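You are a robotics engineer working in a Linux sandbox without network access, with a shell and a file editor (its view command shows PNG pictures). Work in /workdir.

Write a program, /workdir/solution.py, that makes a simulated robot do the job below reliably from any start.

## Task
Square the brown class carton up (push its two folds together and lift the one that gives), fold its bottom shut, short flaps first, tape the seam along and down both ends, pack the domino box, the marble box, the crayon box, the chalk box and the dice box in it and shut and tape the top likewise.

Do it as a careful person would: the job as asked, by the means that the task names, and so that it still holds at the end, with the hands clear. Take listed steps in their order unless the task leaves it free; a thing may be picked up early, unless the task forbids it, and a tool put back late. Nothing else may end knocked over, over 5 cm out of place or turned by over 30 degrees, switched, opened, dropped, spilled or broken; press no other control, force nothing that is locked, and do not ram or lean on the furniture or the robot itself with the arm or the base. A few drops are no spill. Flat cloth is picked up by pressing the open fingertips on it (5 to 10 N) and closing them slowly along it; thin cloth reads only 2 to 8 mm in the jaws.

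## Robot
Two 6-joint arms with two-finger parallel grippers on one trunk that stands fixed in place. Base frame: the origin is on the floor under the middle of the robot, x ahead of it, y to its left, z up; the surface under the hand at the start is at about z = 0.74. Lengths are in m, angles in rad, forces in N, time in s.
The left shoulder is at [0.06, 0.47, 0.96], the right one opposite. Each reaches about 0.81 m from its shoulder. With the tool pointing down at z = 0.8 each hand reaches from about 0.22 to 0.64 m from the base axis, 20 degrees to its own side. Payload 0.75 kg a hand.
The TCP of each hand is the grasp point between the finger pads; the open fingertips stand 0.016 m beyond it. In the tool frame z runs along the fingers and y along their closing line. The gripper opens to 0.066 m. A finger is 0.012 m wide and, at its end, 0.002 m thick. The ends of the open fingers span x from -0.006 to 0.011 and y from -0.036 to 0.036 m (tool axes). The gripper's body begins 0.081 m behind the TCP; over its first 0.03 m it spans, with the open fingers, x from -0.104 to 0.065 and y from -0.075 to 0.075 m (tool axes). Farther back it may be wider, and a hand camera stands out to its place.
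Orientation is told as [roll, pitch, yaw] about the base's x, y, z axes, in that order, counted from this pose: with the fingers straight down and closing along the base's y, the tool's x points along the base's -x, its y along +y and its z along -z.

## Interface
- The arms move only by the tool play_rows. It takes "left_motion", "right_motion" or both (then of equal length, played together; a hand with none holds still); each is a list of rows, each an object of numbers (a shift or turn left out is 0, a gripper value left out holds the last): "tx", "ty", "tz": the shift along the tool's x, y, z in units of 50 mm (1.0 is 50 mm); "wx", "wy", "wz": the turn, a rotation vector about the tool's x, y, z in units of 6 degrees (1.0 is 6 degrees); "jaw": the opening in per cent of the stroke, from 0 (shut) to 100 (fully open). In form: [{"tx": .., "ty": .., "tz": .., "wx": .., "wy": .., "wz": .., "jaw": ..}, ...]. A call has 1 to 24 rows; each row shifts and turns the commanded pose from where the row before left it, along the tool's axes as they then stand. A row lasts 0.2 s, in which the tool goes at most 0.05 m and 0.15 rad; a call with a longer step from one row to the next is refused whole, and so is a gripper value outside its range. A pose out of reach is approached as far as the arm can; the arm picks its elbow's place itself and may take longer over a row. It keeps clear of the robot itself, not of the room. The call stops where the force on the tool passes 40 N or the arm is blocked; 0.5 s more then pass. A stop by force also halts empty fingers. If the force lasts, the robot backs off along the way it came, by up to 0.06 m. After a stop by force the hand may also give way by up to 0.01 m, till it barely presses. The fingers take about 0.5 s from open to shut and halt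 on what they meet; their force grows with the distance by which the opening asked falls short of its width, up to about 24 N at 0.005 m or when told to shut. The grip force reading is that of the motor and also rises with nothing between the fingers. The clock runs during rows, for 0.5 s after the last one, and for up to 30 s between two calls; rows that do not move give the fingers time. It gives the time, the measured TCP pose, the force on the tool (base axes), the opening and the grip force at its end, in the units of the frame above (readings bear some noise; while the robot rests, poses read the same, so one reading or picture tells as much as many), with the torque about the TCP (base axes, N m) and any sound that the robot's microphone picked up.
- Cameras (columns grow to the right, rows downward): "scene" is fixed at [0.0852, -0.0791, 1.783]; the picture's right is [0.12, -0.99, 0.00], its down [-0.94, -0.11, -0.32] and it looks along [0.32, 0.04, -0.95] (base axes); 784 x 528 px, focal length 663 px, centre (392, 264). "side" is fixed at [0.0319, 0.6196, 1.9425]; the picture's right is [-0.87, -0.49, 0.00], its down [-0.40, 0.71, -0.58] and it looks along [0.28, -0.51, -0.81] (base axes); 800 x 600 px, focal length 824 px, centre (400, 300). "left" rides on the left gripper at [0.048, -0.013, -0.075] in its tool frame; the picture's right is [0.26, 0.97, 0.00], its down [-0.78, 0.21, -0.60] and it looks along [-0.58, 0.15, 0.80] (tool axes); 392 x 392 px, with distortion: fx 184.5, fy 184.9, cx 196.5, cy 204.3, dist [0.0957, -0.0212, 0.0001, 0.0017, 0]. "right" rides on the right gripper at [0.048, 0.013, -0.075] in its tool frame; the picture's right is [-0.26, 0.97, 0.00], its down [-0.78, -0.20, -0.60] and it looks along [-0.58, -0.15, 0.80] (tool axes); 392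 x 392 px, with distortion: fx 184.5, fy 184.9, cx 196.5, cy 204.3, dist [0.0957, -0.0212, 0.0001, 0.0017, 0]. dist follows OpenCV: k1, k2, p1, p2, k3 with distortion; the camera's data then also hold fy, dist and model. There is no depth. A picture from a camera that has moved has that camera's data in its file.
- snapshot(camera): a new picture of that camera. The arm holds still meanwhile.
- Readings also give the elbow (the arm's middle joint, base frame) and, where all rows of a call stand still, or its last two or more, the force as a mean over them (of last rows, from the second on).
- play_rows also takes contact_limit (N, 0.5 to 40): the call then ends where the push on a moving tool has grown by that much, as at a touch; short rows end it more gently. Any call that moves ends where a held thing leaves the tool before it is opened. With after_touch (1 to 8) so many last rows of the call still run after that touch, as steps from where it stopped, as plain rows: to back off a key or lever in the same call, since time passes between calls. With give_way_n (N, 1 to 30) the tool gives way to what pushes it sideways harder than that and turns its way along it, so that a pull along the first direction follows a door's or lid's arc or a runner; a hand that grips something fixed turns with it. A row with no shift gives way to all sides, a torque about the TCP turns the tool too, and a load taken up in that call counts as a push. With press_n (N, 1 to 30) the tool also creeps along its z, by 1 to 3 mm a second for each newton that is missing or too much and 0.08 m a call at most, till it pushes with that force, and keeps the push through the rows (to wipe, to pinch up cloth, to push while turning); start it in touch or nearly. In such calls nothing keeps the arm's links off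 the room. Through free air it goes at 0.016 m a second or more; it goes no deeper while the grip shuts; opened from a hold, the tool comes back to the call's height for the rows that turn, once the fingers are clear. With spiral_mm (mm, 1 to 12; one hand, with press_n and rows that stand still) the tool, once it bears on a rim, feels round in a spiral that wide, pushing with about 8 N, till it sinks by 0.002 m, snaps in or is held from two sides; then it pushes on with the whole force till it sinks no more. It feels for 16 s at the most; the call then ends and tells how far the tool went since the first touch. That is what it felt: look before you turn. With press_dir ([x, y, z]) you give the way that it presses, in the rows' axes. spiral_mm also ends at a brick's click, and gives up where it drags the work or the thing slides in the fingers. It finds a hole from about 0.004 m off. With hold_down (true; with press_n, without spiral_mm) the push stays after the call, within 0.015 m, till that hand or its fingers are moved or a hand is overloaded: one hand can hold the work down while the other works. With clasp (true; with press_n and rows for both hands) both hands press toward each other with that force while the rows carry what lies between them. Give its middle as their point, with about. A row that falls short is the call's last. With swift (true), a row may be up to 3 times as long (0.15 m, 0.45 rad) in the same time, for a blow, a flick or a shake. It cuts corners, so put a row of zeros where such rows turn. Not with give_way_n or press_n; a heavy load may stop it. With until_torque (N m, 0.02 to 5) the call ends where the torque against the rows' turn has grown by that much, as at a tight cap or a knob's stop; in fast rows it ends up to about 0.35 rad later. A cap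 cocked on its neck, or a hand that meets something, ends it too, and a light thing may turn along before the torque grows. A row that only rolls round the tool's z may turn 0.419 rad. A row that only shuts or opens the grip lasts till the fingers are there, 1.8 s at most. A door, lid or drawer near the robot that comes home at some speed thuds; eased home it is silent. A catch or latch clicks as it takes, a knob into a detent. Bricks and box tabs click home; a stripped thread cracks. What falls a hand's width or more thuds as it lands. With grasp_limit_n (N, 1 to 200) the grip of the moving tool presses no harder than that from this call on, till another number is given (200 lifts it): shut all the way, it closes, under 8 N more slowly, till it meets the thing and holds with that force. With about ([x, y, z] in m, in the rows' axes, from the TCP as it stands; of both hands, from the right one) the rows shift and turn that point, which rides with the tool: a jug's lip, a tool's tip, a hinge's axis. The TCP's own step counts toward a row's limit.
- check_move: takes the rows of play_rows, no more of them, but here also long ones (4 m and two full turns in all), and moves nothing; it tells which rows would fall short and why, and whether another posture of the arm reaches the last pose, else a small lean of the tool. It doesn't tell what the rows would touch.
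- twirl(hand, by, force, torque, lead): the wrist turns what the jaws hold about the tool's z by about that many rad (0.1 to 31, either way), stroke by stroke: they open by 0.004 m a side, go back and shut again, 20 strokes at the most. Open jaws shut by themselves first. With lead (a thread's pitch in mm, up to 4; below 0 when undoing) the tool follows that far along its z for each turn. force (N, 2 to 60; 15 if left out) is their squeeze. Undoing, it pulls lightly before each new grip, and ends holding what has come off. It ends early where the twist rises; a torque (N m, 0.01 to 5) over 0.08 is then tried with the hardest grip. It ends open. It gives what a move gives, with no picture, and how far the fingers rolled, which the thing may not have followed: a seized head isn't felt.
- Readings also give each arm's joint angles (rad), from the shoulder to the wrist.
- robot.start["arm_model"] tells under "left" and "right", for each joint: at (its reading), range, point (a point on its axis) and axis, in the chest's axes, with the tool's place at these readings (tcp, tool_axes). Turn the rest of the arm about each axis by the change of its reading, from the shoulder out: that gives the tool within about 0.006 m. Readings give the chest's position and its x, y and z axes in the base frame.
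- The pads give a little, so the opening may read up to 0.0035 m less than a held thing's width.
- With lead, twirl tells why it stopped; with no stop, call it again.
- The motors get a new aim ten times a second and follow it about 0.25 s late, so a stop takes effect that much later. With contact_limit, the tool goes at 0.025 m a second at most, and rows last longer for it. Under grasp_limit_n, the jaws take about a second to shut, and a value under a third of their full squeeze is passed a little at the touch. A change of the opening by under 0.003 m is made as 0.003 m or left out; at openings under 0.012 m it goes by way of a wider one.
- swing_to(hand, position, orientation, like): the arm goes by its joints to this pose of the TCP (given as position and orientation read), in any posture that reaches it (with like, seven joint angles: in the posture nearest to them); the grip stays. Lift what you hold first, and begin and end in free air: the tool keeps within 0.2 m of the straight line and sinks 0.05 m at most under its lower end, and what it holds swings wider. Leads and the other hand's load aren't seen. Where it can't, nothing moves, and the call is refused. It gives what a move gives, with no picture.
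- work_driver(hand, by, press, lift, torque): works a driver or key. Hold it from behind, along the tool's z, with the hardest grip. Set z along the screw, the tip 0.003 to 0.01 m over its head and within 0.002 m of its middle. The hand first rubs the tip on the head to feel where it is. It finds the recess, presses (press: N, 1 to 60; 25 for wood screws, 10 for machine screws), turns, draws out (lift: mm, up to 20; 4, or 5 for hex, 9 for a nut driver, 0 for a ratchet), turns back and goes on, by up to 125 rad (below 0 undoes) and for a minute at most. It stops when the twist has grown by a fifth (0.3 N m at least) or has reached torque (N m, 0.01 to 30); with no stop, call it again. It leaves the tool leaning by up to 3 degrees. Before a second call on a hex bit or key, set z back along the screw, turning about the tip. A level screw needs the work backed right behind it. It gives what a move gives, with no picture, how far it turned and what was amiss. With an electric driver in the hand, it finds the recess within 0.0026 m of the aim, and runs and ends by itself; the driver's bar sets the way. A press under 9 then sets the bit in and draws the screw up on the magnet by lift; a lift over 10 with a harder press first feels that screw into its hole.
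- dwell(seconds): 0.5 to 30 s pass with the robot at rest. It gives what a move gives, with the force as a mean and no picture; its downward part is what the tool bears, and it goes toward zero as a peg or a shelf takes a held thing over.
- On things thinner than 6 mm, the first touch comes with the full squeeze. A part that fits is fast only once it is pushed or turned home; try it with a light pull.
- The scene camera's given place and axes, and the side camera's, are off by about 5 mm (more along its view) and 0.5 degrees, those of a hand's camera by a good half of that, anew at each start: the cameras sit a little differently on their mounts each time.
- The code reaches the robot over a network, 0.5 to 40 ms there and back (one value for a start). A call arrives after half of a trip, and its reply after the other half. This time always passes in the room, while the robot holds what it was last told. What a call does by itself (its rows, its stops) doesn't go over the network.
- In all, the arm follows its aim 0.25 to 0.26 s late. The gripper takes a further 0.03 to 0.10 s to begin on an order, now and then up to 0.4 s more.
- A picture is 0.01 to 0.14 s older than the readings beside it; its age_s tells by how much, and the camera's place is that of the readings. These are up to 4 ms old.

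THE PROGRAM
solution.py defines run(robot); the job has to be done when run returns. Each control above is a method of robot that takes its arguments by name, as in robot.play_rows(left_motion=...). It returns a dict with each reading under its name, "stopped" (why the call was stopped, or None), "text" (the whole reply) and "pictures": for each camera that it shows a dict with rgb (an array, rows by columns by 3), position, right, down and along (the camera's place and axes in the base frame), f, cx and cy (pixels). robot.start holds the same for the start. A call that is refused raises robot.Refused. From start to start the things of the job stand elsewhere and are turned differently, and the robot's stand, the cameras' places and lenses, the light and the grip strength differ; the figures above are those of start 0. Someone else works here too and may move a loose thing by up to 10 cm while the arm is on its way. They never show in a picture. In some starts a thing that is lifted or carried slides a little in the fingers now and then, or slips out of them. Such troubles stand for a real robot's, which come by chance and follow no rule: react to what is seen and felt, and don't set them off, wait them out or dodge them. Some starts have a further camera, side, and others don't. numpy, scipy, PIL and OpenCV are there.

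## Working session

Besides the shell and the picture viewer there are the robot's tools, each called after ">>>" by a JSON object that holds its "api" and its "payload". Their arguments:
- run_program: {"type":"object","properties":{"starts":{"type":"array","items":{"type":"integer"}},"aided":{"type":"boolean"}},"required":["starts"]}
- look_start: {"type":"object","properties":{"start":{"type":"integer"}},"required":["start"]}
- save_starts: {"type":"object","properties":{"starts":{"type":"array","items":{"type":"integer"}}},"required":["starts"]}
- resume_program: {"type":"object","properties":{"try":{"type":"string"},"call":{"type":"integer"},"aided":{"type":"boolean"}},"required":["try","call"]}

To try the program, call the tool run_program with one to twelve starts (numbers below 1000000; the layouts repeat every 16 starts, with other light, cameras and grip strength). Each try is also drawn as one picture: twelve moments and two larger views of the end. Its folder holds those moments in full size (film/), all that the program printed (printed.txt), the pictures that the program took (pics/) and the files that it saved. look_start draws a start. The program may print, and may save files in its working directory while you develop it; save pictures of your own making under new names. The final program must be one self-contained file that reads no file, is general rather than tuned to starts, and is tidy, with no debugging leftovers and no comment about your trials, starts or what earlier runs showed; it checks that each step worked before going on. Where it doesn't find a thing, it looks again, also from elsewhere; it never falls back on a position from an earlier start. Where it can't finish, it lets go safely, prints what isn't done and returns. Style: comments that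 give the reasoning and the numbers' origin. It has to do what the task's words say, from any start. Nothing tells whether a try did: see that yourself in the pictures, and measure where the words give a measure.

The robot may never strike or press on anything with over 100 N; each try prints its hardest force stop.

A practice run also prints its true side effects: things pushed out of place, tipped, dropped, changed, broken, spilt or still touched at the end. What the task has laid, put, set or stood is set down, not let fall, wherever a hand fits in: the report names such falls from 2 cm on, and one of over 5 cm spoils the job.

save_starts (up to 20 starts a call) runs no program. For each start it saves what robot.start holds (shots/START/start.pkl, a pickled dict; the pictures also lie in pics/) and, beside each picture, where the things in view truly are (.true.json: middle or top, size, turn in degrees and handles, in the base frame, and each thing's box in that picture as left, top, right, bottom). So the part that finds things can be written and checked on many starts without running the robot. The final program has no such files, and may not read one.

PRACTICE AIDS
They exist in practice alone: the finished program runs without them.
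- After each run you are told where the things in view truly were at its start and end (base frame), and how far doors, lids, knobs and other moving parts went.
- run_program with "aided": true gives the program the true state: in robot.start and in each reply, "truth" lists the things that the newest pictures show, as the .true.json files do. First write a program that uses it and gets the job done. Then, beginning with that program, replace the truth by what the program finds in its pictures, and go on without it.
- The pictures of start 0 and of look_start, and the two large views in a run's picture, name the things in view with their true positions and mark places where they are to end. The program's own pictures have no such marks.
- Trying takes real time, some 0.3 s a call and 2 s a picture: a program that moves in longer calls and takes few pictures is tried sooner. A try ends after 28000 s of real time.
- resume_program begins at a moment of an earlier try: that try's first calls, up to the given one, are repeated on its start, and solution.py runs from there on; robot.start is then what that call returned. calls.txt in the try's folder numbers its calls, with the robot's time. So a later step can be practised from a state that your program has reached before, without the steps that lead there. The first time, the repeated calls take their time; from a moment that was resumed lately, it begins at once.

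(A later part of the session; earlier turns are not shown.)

```bash
cd /workdir && wc -l src/*.py dev/*.py && cat src/00_head.py src/10_arms.py
```

```text
    9 src/00_head.py
  325 src/10_arms.py
  128 src/20_things.py
   95 src/30_poses.py
  298 src/40_job.py
  115 dev/bot.py
   11 dev/build.py
   15 dev/cam.py
  323 dev/core.py
   31 dev/dry.py
   41 dev/dry2.py
    9 dev/ed.py
   45 dev/gun.py
   50 dev/kin.py
    6 dev/lk.py
   17 dev/mont.py
   14 dev/park_test.py
   15 dev/pk.py
   23 dev/st.py
   26 dev/t1.py
   18 dev/t2.py
   24 dev/t3.py
   14 dev/t4.py
   20 dev/t5.py
  142 dev/tail.py
    4 dev/vs.py
 1818 total
"""Square up a carton, shut and tape its bottom, pack five boxes in it, and shut and tape its top."""
import itertools
from dataclasses import dataclass, field, replace

import cv2
import numpy as np
from scipy.optimize import least_squares
from scipy.spatial.transform import Rotation

# ---------------------------------------------------------------- geometry
# Lengths are in m and angles in degrees, except for joints (rad). A pose is (TCP, tool axes as columns).
X, Y, Z = np.eye(3)
HANDS = ('left', 'right')
TABLE = 0.74
TIP = 0.016          # the fingertips stand this far beyond the TCP
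STROKE = 0.066       # the widest opening


class Snag(Exception):
    """A step cannot be planned or did not go as planned."""


def sin(deg):
    return np.sin(np.radians(deg))


def cos(deg):
    return np.cos(np.radians(deg))


def unit(v):
    return np.asarray(v, float) / np.linalg.norm(v)


def way(deg):
    """The level direction at this bearing from the base's x."""
    return np.array([cos(deg), sin(deg), 0.0])


def bearing(v):
    return np.degrees(np.arctan2(v[1], v[0]))


def level(v):
    return np.array([v[0], v[1], 0.0])


def near_angle(deg, ref, period=360):
    return ref + (deg - ref + period / 2) % period - period / 2


def turn(axis, deg):
    k = np.cross(np.eye(3), unit(axis))
    return np.eye(3) + sin(deg) * k + (1 - cos(deg)) * k @ k


def lean(toward, deg):
    """The tool's z when the hand's body leans this way from upright."""
    return -Z * cos(deg) - unit(toward) * sin(deg)


def frame(z, x):
    """Tool axes with this z, and x (the hand camera's side) as near to the given way as can be."""
    z = unit(z)
    x = unit(x - z * (z @ x))
    return np.column_stack([x, np.cross(z, x), z])


def tip_at(point, axes, side=0.0):
    """The pose that puts a fingertip, `side` from the middle along the tool's y, at this point."""
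    return point - axes[:, 2] * TIP - axes[:, 1] * side, axes


def shifted(pose, by):
    return pose[0] + by, pose[1]


def backed(pose, by):
    return shifted(pose, -by * pose[1][:, 2])


def between(a, b, part):
    twist = Rotation.from_matrix(a[1].T @ b[1]).as_rotvec()
    return a[0] + (b[0] - a[0]) * part, a[1] @ Rotation.from_rotvec(twist * part).as_matrix()


def rows_needed(a, b, step):
    """A row turns by 4 rad for each metre of its step, and stays under the robot's limit of 0.15 rad."""
    angle = np.arccos(np.clip((np.trace(a[1].T @ b[1]) - 1) / 2, -1, 1))
    return int(max(1, np.ceil(np.linalg.norm(b[0] - a[0]) / step), np.ceil(angle / np.clip(4 * step, 0.05, 0.14))))


# ---------------------------------------------------------------- the arm's kinematics
# Link lengths and joint ranges as robot.start["arm_model"] gives them; the third of the seven joints is fixed.
SHOULDER = {'left': np.array([0.06, 0.47, 0.96]), 'right': np.array([0.06, -0.47, 0.96])}
MIRROR = {'left': -1.0, 'right': 1.0}
ELBOW = np.array([0.06, 0.0, 0.3])
UPPER_ARM, FOREARM, WRIST_TO_TCP = np.linalg.norm(ELBOW), 0.3, 0.2
ELBOW_SET = np.arctan2(ELBOW[0], ELBOW[2])
JOINT_LOW = np.array([-3.054, -1.815, 0.035, -3.054, -1.8326, -3.054])
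JOINT_HIGH = np.array([3.054, 1.2217, 3.1067, 3.054, 2.199, 3.054])
TOOL_IN_WRIST = np.array([[0, 0, 1.0], [0, 1, 0], [-1, 0, 0]])
TOOL_DOWN = np.diag([-1.0, 1, -1])


def spin(axis, rad):
    c, s, i, j = np.cos(rad), np.sin(rad), (axis + 1) % 3, (axis + 2) % 3
    m = np.eye(3)
    m[i, i], m[i, j], m[j, i], m[j, j] = c, -s, s, c
    return m


def forward(hand, q):
    s = MIRROR[hand]
    upper = spin(2, s * q[0]) @ spin(1, q[1])
    fore = upper @ spin(1, q[2] - np.pi / 2)
    axes = fore @ spin(0, s * q[3]) @ spin(1, q[4]) @ spin(0, s * q[5]) @ TOOL_IN_WRIST
    return SHOULDER[hand] + upper @ ELBOW + fore[:, 0] * FOREARM + axes[:, 2] * WRIST_TO_TCP, axes


def inverse(hand, pose, near=None):
    """The joints for a pose, whatever their ranges, or None. Without `near` the wrist is not flipped over."""
    s, d = MIRROR[hand], pose[0] - pose[1][:, 2] * WRIST_TO_TCP - SHOULDER[hand]
    far = np.linalg.norm(d)
    if not 0.05 < far < UPPER_ARM + FOREARM - 0.001:
        return None
    yaw = np.arctan2(d[1], d[0])
    pitch = np.arctan2(np.hypot(d[0], d[1]), d[2]) - ELBOW_SET - np.arccos(
        (UPPER_ARM ** 2 + far ** 2 - FOREARM ** 2) / (2 * UPPER_ARM * far))
    bend = np.pi + ELBOW_SET - np.arccos((UPPER_ARM ** 2 + FOREARM ** 2 - far ** 2) / (2 * UPPER_ARM * FOREARM))
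    m = (spin(2, yaw) @ spin(1, pitch + bend - np.pi / 2)).T @ pose[1] @ TOOL_IN_WRIST.T
    both = [np.array([s * yaw, pitch, bend, s * np.arctan2(k * m[1, 0], -k * m[2, 0]),
                      k * np.arccos(np.clip(m[0, 0], -1, 1)), s * np.arctan2(k * m[0, 1], k * m[0, 2])]) for k in (1, -1)]
    if near is None:
        return both[0]
    return min((near_angle(q, near, 2 * np.pi) for q in both), key=lambda q: np.abs(q - near).sum())


def reach(hand, poses):
    """The room (m) that is left to the arm along these poses: to full stretch, to being folded up against its
    own shoulder and to the joints' ends (0.1 rad counts as 0.02 m). Below zero, it cannot do them."""
    room, q = 1.0, None
    for pose in poses:
        far = np.linalg.norm(pose[0] - pose[1][:, 2] * WRIST_TO_TCP - SHOULDER[hand])
        room = min(room, 0.602 - far, far - 0.19)
        q = inverse(hand, pose, q)
        if q is not None:
            room = min(room, 0.2 * min((q - JOINT_LOW).min(), (JOINT_HIGH - q).min(), abs(q[4]) - 0.25))
    return room


def hand_points(pose, opening):
    """Points on the hull of the gripper: fingers, rail, both cameras and wrist housing (sizes from its data sheet)."""
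    w, rail = opening / 2, 0.075
    finger = [(x * back / 0.08, w + 0.002 + 0.45 * back, TIP - back) for back in (0, 0.015, 0.03, 0.045, 0.06, 0.08) for x in (-0.018, 0.018)]
    half = finger + [(0.025, rail, -0.083), (-0.025, rail, -0.083), (0.025, rail, -0.11), (-0.025, rail, -0.11),
                     (0.062, 0.02, -0.072), (0.062, 0.02, -0.11), (-0.06, 0.022, -0.085), (-0.104, 0.022, -0.088),
                     (-0.104, 0.022, -0.125), (0.03, 0.03, -0.16), (-0.03, 0.03, -0.16), (0.03, 0.03, -0.22), (-0.03, 0.03, -0.22)]
    return pose[0] + np.vstack([half, np.multiply(half, (1, -1, 1))]) @ pose[1].T


class Arms:
    """Moves the two arms. The joints are soft, so each hand has an aim (where the tool is to be) and a bias
    (how far beyond the aim the motors are sent), which grows with what the readings show to be missing."""

    def __init__(self, robot):
        self.robot, self.reply, self.sounds = robot, robot.start, []
        self.sent, self.aim, self.bias = {}, {}, {}
        self.jaw = {hand: 100 for hand in HANDS}
        for hand in HANDS:
            self.sent[hand] = self.pose(hand)
            self.yield_up(hand)

    def pose(self, hand):
        axes = Rotation.from_euler('xyz', self.reply[hand + '_orientation']).as_matrix() @ TOOL_DOWN
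        return np.array(self.reply[hand + '_position']), axes

    def joints(self, hand):
        return np.array(self.reply[hand + '_joint angles'])[[0, 1, 3, 4, 5, 6]]

    def force(self, hand):
        return np.array(self.reply[hand + '_contact_force'])

    def width(self, hand):
        return self.reply[hand + '_grip_width']

    def missing(self, hand):
        return self.aim[hand][0] - self.pose(hand)[0]

    def call(self, name, **arguments):
        reply = getattr(self.robot, name)(**arguments)
        if 'left_position' in reply:
            self.reply = reply
        for line in reply['text'].splitlines():
            if line.startswith('heard:'):
                self.sounds += [word.strip() for word in line[len('heard:'):].split(',')]
        return reply

    def wait(self, seconds):
        self.call('dwell', seconds=seconds)

    def yield_up(self, hand):
        """Aim at where the tool is: the next move takes the load off it."""
        self.aim[hand], self.bias[hand] = self.pose(hand), (np.zeros(3), np.eye(3))

    def command(self, hand, pose):
        """The pose with the bias on it, or with as much of the bias as the arm can reach."""
        shift, twist = self.bias[hand]
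        full = pose[0] + shift, twist @ pose[1]
        for part in (1, 0.75, 0.5, 0.25, 0):
            wanted = between(pose, full, part)
            if inverse(hand, wanted) is not None:
                return wanted
        raise Snag(f'the {hand} arm does not reach {pose[0].round(2)}')

    def follow(self, paths, jaws=None, step=0.03, **options):
        """Take each hand through its poses (the same number for both), in straight lines of `step` a row."""
        rows, last = {hand: [] for hand in paths}, dict(self.sent)
        for poses in zip(*paths.values()):
            goals = {hand: self.command(hand, pose) for hand, pose in zip(paths, poses)}
            count = max(rows_needed(last[hand], goal, step) for hand, goal in goals.items())
            for hand, goal in goals.items():
                rows[hand] += [between(last[hand], goal, (i + 1) / count) for i in range(count)]
                last[hand] = goal
        for first in range(0, len(next(iter(rows.values()))), 24):
            self.play({hand: rows[hand][first:first + 24] for hand in paths}, jaws or {}, options)
        for hand in paths:
            self.aim[hand] = paths[hand][-1]

    def play(self, rows, jaws, options):
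        motions, ends = {}, {}
        for hand, poses in rows.items():
            motion = motions[hand + '_motion'] = []
            for (p0, r0), (p1, r1) in zip([self.sent[hand]] + poses, poses):
                twist = Rotation.from_matrix(r0.T @ r1).as_rotvec(degrees=True) / 6
                motion.append(dict(zip(('tx', 'ty', 'tz', 'wx', 'wy', 'wz'), map(float, [*r0.T @ (p1 - p0) / 0.05, *twist]))))
            if hand in jaws:
                motion[0]['jaw'] = self.jaw[hand] = float(jaws[hand])
            ends[hand] = poses[-1]
        reply = self.call('play_rows', **motions, **options)
        self.sent.update(ends)
        short = [hand for hand in rows if hand + ' hand out of reach' in reply['text']]
        if reply['stopped'] or short:
            # The robot then counts on from where the tool is; after a stop by force it does so for both hands.
            for hand in HANDS if 'force' in (reply['stopped'] or '') else short or rows:
                self.sent[hand] = self.pose(hand)
                self.yield_up(hand)
            raise Snag(reply['stopped'] or f'the {short[0]} arm fell short of its pose')

    def go(self, hand, pose, jaw=None, **options):
        self.follow({hand: [pose]}, None if jaw is None else {hand: jaw}, **options)

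    def shift(self, hand, by, **options):
        self.go(hand, shifted(self.aim[hand], by), **options)

    def grip(self, jaws):
        self.follow({hand: [self.aim[hand]] for hand in jaws}, jaws)

    def let_go(self, jaws):
        """Take the load off first, or the hands would spring away as the fingers open."""
        for hand in jaws:
            self.yield_up(hand)
        self.follow({hand: [self.aim[hand]] for hand in jaws}, step=0.01)
        self.grip(jaws)

    def correct(self, hand, free=None, gain=0.8, limit=0.045):
        """Add what is missing to the bias, but not along `free`, the way in which the hand bears on something."""
        shift, twist = self.bias[hand]
        error = self.missing(hand)
        if free is not None:
            error = error - free * (free @ error)
        shift = shift + gain * error
        off = Rotation.from_matrix(self.aim[hand][1] @ self.pose(hand)[1].T).as_rotvec()
        twist = (Rotation.from_rotvec(gain * off) * Rotation.from_matrix(twist)).as_rotvec()
        self.bias[hand] = (shift * min(1, limit / (np.linalg.norm(shift) + 1e-9)),
                           Rotation.from_rotvec(twist * min(1, 0.12 / (np.linalg.norm(twist) + 1e-9))).as_matrix())
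        return np.linalg.norm(error)

    def settle(self, *hands, tolerance=0.003, rounds=4, free=None, limit=0.045):
        """Creep onto the aim. Returns how far the worse hand still is from it."""
        for done in range(rounds + 1):
            before = dict(self.bias)
            error = max([self.correct(hand, free, limit=limit) for hand in hands])
            if error < tolerance or done == rounds:
                self.bias = before
                return error
            self.follow({hand: [self.aim[hand]] for hand in hands}, step=0.01)

    def track(self, poses_at, values, pieces=1, step=0.012, free=None, limit=0.045):
        """Follow {hand: pose} = poses_at(value) through the values under load, correcting after each piece."""
        for piece in np.array_split(np.asarray(values, float), pieces):
            poses = [poses_at(value) for value in piece]
            self.follow({hand: [p[hand] for p in poses] for hand in poses[0]}, step=step)
            for hand in poses[0]:
                self.correct(hand, free, limit=limit)

    def press(self, hand, newtons, limit=0.055):
        """Send the hand on downward until it reads this force; a stretched arm gives about 2 mm a newton."""
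        for _ in range(7):
            lack = newtons - self.force(hand)[2]
            shift, twist = self.bias[hand]
            if lack < 1 or shift[2] <= -limit:
                return
            self.bias[hand] = shift - Z * min(0.0018 * lack, 0.012), twist
            self.go(hand, self.aim[hand], step=0.006)

    def touch_down(self, *hands):
        """Sink onto what is just below. Friction in the joints is steady on the way, so a rise in force is the touch."""
        self.follow({hand: [shifted(self.aim[hand], -0.006 * Z)] for hand in hands}, step=0.006)
        free = {hand: self.force(hand)[2] for hand in hands}
        for _ in range(12):
            sinking = [hand for hand in hands if self.force(hand)[2] - free[hand] < 3]
            if not sinking:
                return
            self.follow({hand: [shifted(self.aim[hand], -0.003 * Z)] for hand in sinking})
        raise Snag('nothing was felt under the hand')

    def travel(self, goals, jaws=None, step=0.045):
        """Through free air, joint by joint (which keeps to the joints' ranges), never below the straight line."""
        paths = {}
        for hand, goal in goals.items():
            self.bias[hand] = np.zeros(3), np.eye(3)
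            start, end = inverse(hand, self.sent[hand], self.joints(hand)), inverse(hand, goal)
            if end is None:
                raise Snag(f'the {hand} arm does not reach {goal[0].round(2)}')
            paths[hand] = (self.joints(hand) if start is None else start), end
        count = int(np.ceil(max(np.abs(b - a).max() for a, b in paths.values()) / 0.11)) + 1
        for hand, (start, end) in paths.items():
            paths[hand] = []
            for part in np.arange(1, count + 1) / count:
                pose = forward(hand, start + (end - start) * part)
                raised = shifted(pose, Z * max(0, between(self.sent[hand], goals[hand], part)[0][2] - pose[0][2]))
                paths[hand].append(raised if reach(hand, [raised]) > 0 else pose)
        self.follow(paths, jaws, step)
```

```bash
cd /workdir && cat src/20_things.py src/30_poses.py
```

```text
# ---------------------------------------------------------------- the things of the job
# The carton, between the middles of its walls; its flaps are a little shorter than half its width.
LENGTH, WIDTH, WALL, FLAP = 0.243, 0.174, 0.101, 0.083
RIM_ON_FLAPS = TABLE + FLAP + WALL + 0.003     # height of the upper hinges while it stands on its lower flaps
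RIM_ON_BOTTOM = TABLE + WALL + 0.005           # and while it stands on its shut bottom
ENDS, SIDES = ('left', 'right'), ('near', 'far')
BOXES = {'domino': (0.115, 0.05, 0.036), 'marble': (0.075, 0.054, 0.038), 'crayon': (0.095, 0.055, 0.028),
         'chalk': (0.088, 0.052, 0.026), 'dice': (0.07, 0.044, 0.032)}
BOARD = (0.24, 0.26, 0.009)


@dataclass
class Block:
    """Something that stands on the table; `top` is the middle of its top face."""
    top: np.ndarray
    yaw: float
    length: float
    width: float

    def distance(self, points):
        local = (points - self.top) @ turn(Z, self.yaw)
        out = np.column_stack([np.abs(local[:, :2]) - (self.length / 2, self.width / 2), local[:, 2]])
        return (np.linalg.norm(np.maximum(out, 0), axis=1) + np.minimum(out.max(axis=1), 0)).min()


# The work stays between the deck that the arms stand on and the distance at which they no longer reach the table.
BOUNDS = {'deck': Block(np.array([0.0, 0.0, 0.835]), 0, 0.4, 2), 'beyond': Block(np.array([0.84, 0.0, 1.1]), 0, 0.4, 2)}


def outline(corners, count=10):
    """Points along the edges of a polygon."""
    corners = np.asarray(corners)
    return np.concatenate(np.linspace(corners, np.roll(corners, 1, axis=0), count, endpoint=False))


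@dataclass
class Blank:
    """The carton as it lies: flat, or opened to a tube by `corner`. `middle` is the middle of the long wall on
    the table, u runs along that wall to the right fold, and `ahead` from the bottom flaps to the top flaps."""
    middle: np.ndarray
    yaw: float
    corner: float = 0.0

    @property
    def u(self):
        return way(self.yaw)

    @property
    def ahead(self):
        return way(self.yaw + 90)

    def at(self, u, ahead=0.0, z=0.0):
        return self.middle + u * self.u + ahead * self.ahead + Z * (TABLE + z)

    def footprint(self):
        left, right, deep = -LENGTH / 2, LENGTH / 2 + WIDTH, WALL / 2 + FLAP
        return outline([self.at(left, -deep), self.at(right, -deep), self.at(right, deep), self.at(left, deep)], 16)


@dataclass
class Carton:
    """The carton as it stands. u runs from its left end to its right end, n from its near side to its far side.
    `flaps` holds how far each upper flap leans in from upright."""
    middle: np.ndarray
    yaw: float
    rim: float
    corner: float = 90.0
    flaps: dict = field(default_factory=lambda: dict.fromkeys(ENDS + SIDES, 0.0))

    @property
    def u(self):
        return way(self.yaw)

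    @property
    def n(self):
        return way(self.yaw + 90)

    def at(self, u, n=0.0, z=0.0):
        return self.middle + u * self.u + n * self.n + Z * (self.rim + z)

    def hinge(self, wall):
        """The middle of a flap's hinge, the way out of the carton there and the hinge's direction."""
        across, sign = way(self.yaw + self.corner), 1 if wall in ('right', 'far') else -1
        if wall in ENDS:      # the short flaps hang a card's thickness lower, to go under the long ones
            return self.at(sign * LENGTH / 2, z=-0.004), sign * np.cross(across, Z), across
        return self.at(0) + sign * WIDTH / 2 * across, sign * self.n, self.u

    def on_flap(self, wall, angle, radius, along=0.0, off=0.0):
        """A point of a flap bent in by `angle`, lifted off its outer face by `off`."""
        hinge, out, axis = self.hinge(wall)
        return hinge + along * axis + radius * (Z * cos(angle) - out * sin(angle)) + off * (out * cos(angle) + Z * sin(angle))

    def corners(self):
        across = WIDTH / 2 * way(self.yaw + self.corner)
        return np.array([self.at(u * LENGTH / 2) + n * across for u, n in ((-1, -1), (1, -1), (1, 1), (-1, 1))])

    def footprint(self):
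        return outline(self.corners() + Z * (TABLE - self.rim))


# The tape gun in its own axes (along the handle to the head, to the reel's side, across), from its roller's middle.
GUN_HANDLE, GUN_REEL = np.array([-0.235, 0.034, 0.0]), np.array([-0.117, 0.06, 0.0])
GUN_THICK, REEL_RADIUS = 0.058, 0.053
# The hand takes the handle close behind the reel, leaning back so that its body clears the reel.
GUN_GRIP, GUN_GRIP_AXES = GUN_HANDLE + (0.038, 0.0, -0.01), frame(lean(-X, 46), X)


@dataclass
class Gun:
    """The tape gun as it lies on its side."""
    handle: np.ndarray
    yaw: float

    def pose(self):
        return self.handle - turn(Z, self.yaw) @ GUN_HANDLE, turn(Z, self.yaw)

    def blocks(self):
        roller, axes = self.pose()
        top = Z * GUN_THICK / 2
        return {'gun': Block(roller + axes @ (-0.145, 0.02, 0) + top, self.yaw, 0.31, 0.05),
                'reel': Block(roller + axes @ GUN_REEL + top, self.yaw, 1.8 * REEL_RADIUS, 2 * REEL_RADIUS)}


def holding(gun_pose):
    """The pose of the hand that holds the gun in this pose."""
    return gun_pose[0] + gun_pose[1] @ GUN_GRIP, gun_pose[1] @ GUN_GRIP_AXES


# ---------------------------------------------------------------- where the hands go
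PARKED = {'left': (np.array([0.22, 0.55, 1.12]), TOOL_DOWN), 'right': (np.array([0.22, -0.62, 1.12]), TOOL_DOWN)}
ROOM = 0.025         # room that is enough, in reach and around things: more than the arms' and cameras' errors
FINGER = STROKE / 2


def roomiest(options, room, what, enough=ROOM, least=0.0):
    """The first option that leaves enough room, or else the one that leaves most."""
    best, most = None, least
    for option in options:
        found = room(option, most)
        if found >= enough:
            return option
        if found > most:
            best, most = option, found
    if best is None:
        raise Snag(f'there is no room to {what}')
    return best


def least_of(rooms, floor):
    """The least of some rooms, which are worked out only while the result can still beat `floor`."""
    least = np.inf
    for room in rooms:
        least = min(least, room)
        if least <= floor:
            break
    return least


def stop_pose(blank, ahead):
    """Shut fingers on the table at the left fold. They lean back so that the rising wall clears the hand."""
    return tip_at(blank.at(-LENGTH / 2 - 0.012, ahead), frame(lean(-blank.u, 20), -blank.ahead))


def lifter_pose(blank, corner, gap=0.018):
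    """Open fingers side by side at the right fold, which rises on an arc as the carton opens to `corner`."""
    point = blank.at(LENGTH / 2 + WIDTH * cos(corner) + gap, z=WIDTH * sin(corner))
    return tip_at(point, frame(lean(blank.u, 15), blank.u))


def pinch_pose(carton, side, along, tilt, angle):
    """Fingers astride a long flap that stands at `angle`, the hand tilted in its plane toward the right end."""
    point = carton.on_flap(side, angle, FLAP - 0.02, along)
    up = unit(point - carton.on_flap(side, angle, 0, along))
    return point, frame(-up * cos(tilt) - carton.u * sin(tilt), -carton.u)


def haul_poses(carton):
    """Each hand holds a long flap at the corner that is nearest to its own shoulder."""
    return {'left': pinch_pose(carton, 'far', -0.09, -40, carton.flaps['far']),
            'right': pinch_pose(carton, 'near', 0.085, 5, carton.flaps['near'])}


def end_pusher_pose(carton, end, angle):
    """The fingertips of the hand of that end behind its short flap."""
    body = lean(-carton.u, 40) if end == 'left' else lean(carton.u, 5)
    return tip_at(carton.on_flap(end, angle, 0.062, off=0.007), frame(body, -carton.u))


def span_pose(carton, z):
    """Open fingers that hold both short flaps down, leaning out of the way of the far flap and the left hand."""
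    axes = frame(-Z - 0.4 * carton.u + 0.27 * carton.n, -carton.n)
    return tip_at(carton.at(-0.052, -0.005, z), axes, FINGER * np.sign(axes[:, 1] @ -carton.u))


def folder_pose(carton, angle):
    """The left hand's hold on the far flap, tilted so far that the hand passes the left end as it folds the flap."""
    return pinch_pose(carton, 'far', -0.095, -50, angle)


def side_pusher_pose(carton, angle):
    """One open finger behind the near flap; the other passes over it and comes down on the far flap."""
    axes = turn(carton.u, 25 * np.clip(1 - angle / 85, 0, 1)) @ frame(lean(carton.u, 10), -carton.u)
    return tip_at(carton.on_flap('near', angle, WIDTH / 2 - FINGER + 0.002, 0.02, 0.004), axes,
                  FINGER * np.sign(axes[:, 1] @ -carton.n))


def straddle_pose(carton):
    """One finger on each long flap, with the seam between them, at the left end and leaning away from the gun."""
    return tip_at(carton.at(-0.075, z=0.001), frame(lean(-carton.u, 45), -carton.u))


def anchor_pose(carton):
    """Both fingers on the far flap, leaning away from the seam so that the gun passes."""
    out = unit(carton.n - 0.7 * carton.u)
    return tip_at(carton.at(-0.025, 0.062, 0.001), frame(lean(out, 48), carton.n))


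def gun_pose(carton, u, z, tilt, n=0.0):
    """The gun upright over the seam with its roller at (u, n, z), the handle raised by `tilt` from the left end."""
    along = carton.u * cos(tilt) - Z * sin(tilt)
    return carton.at(u, n, z), np.column_stack([along, np.cross(-carton.n, along), -carton.n])
```

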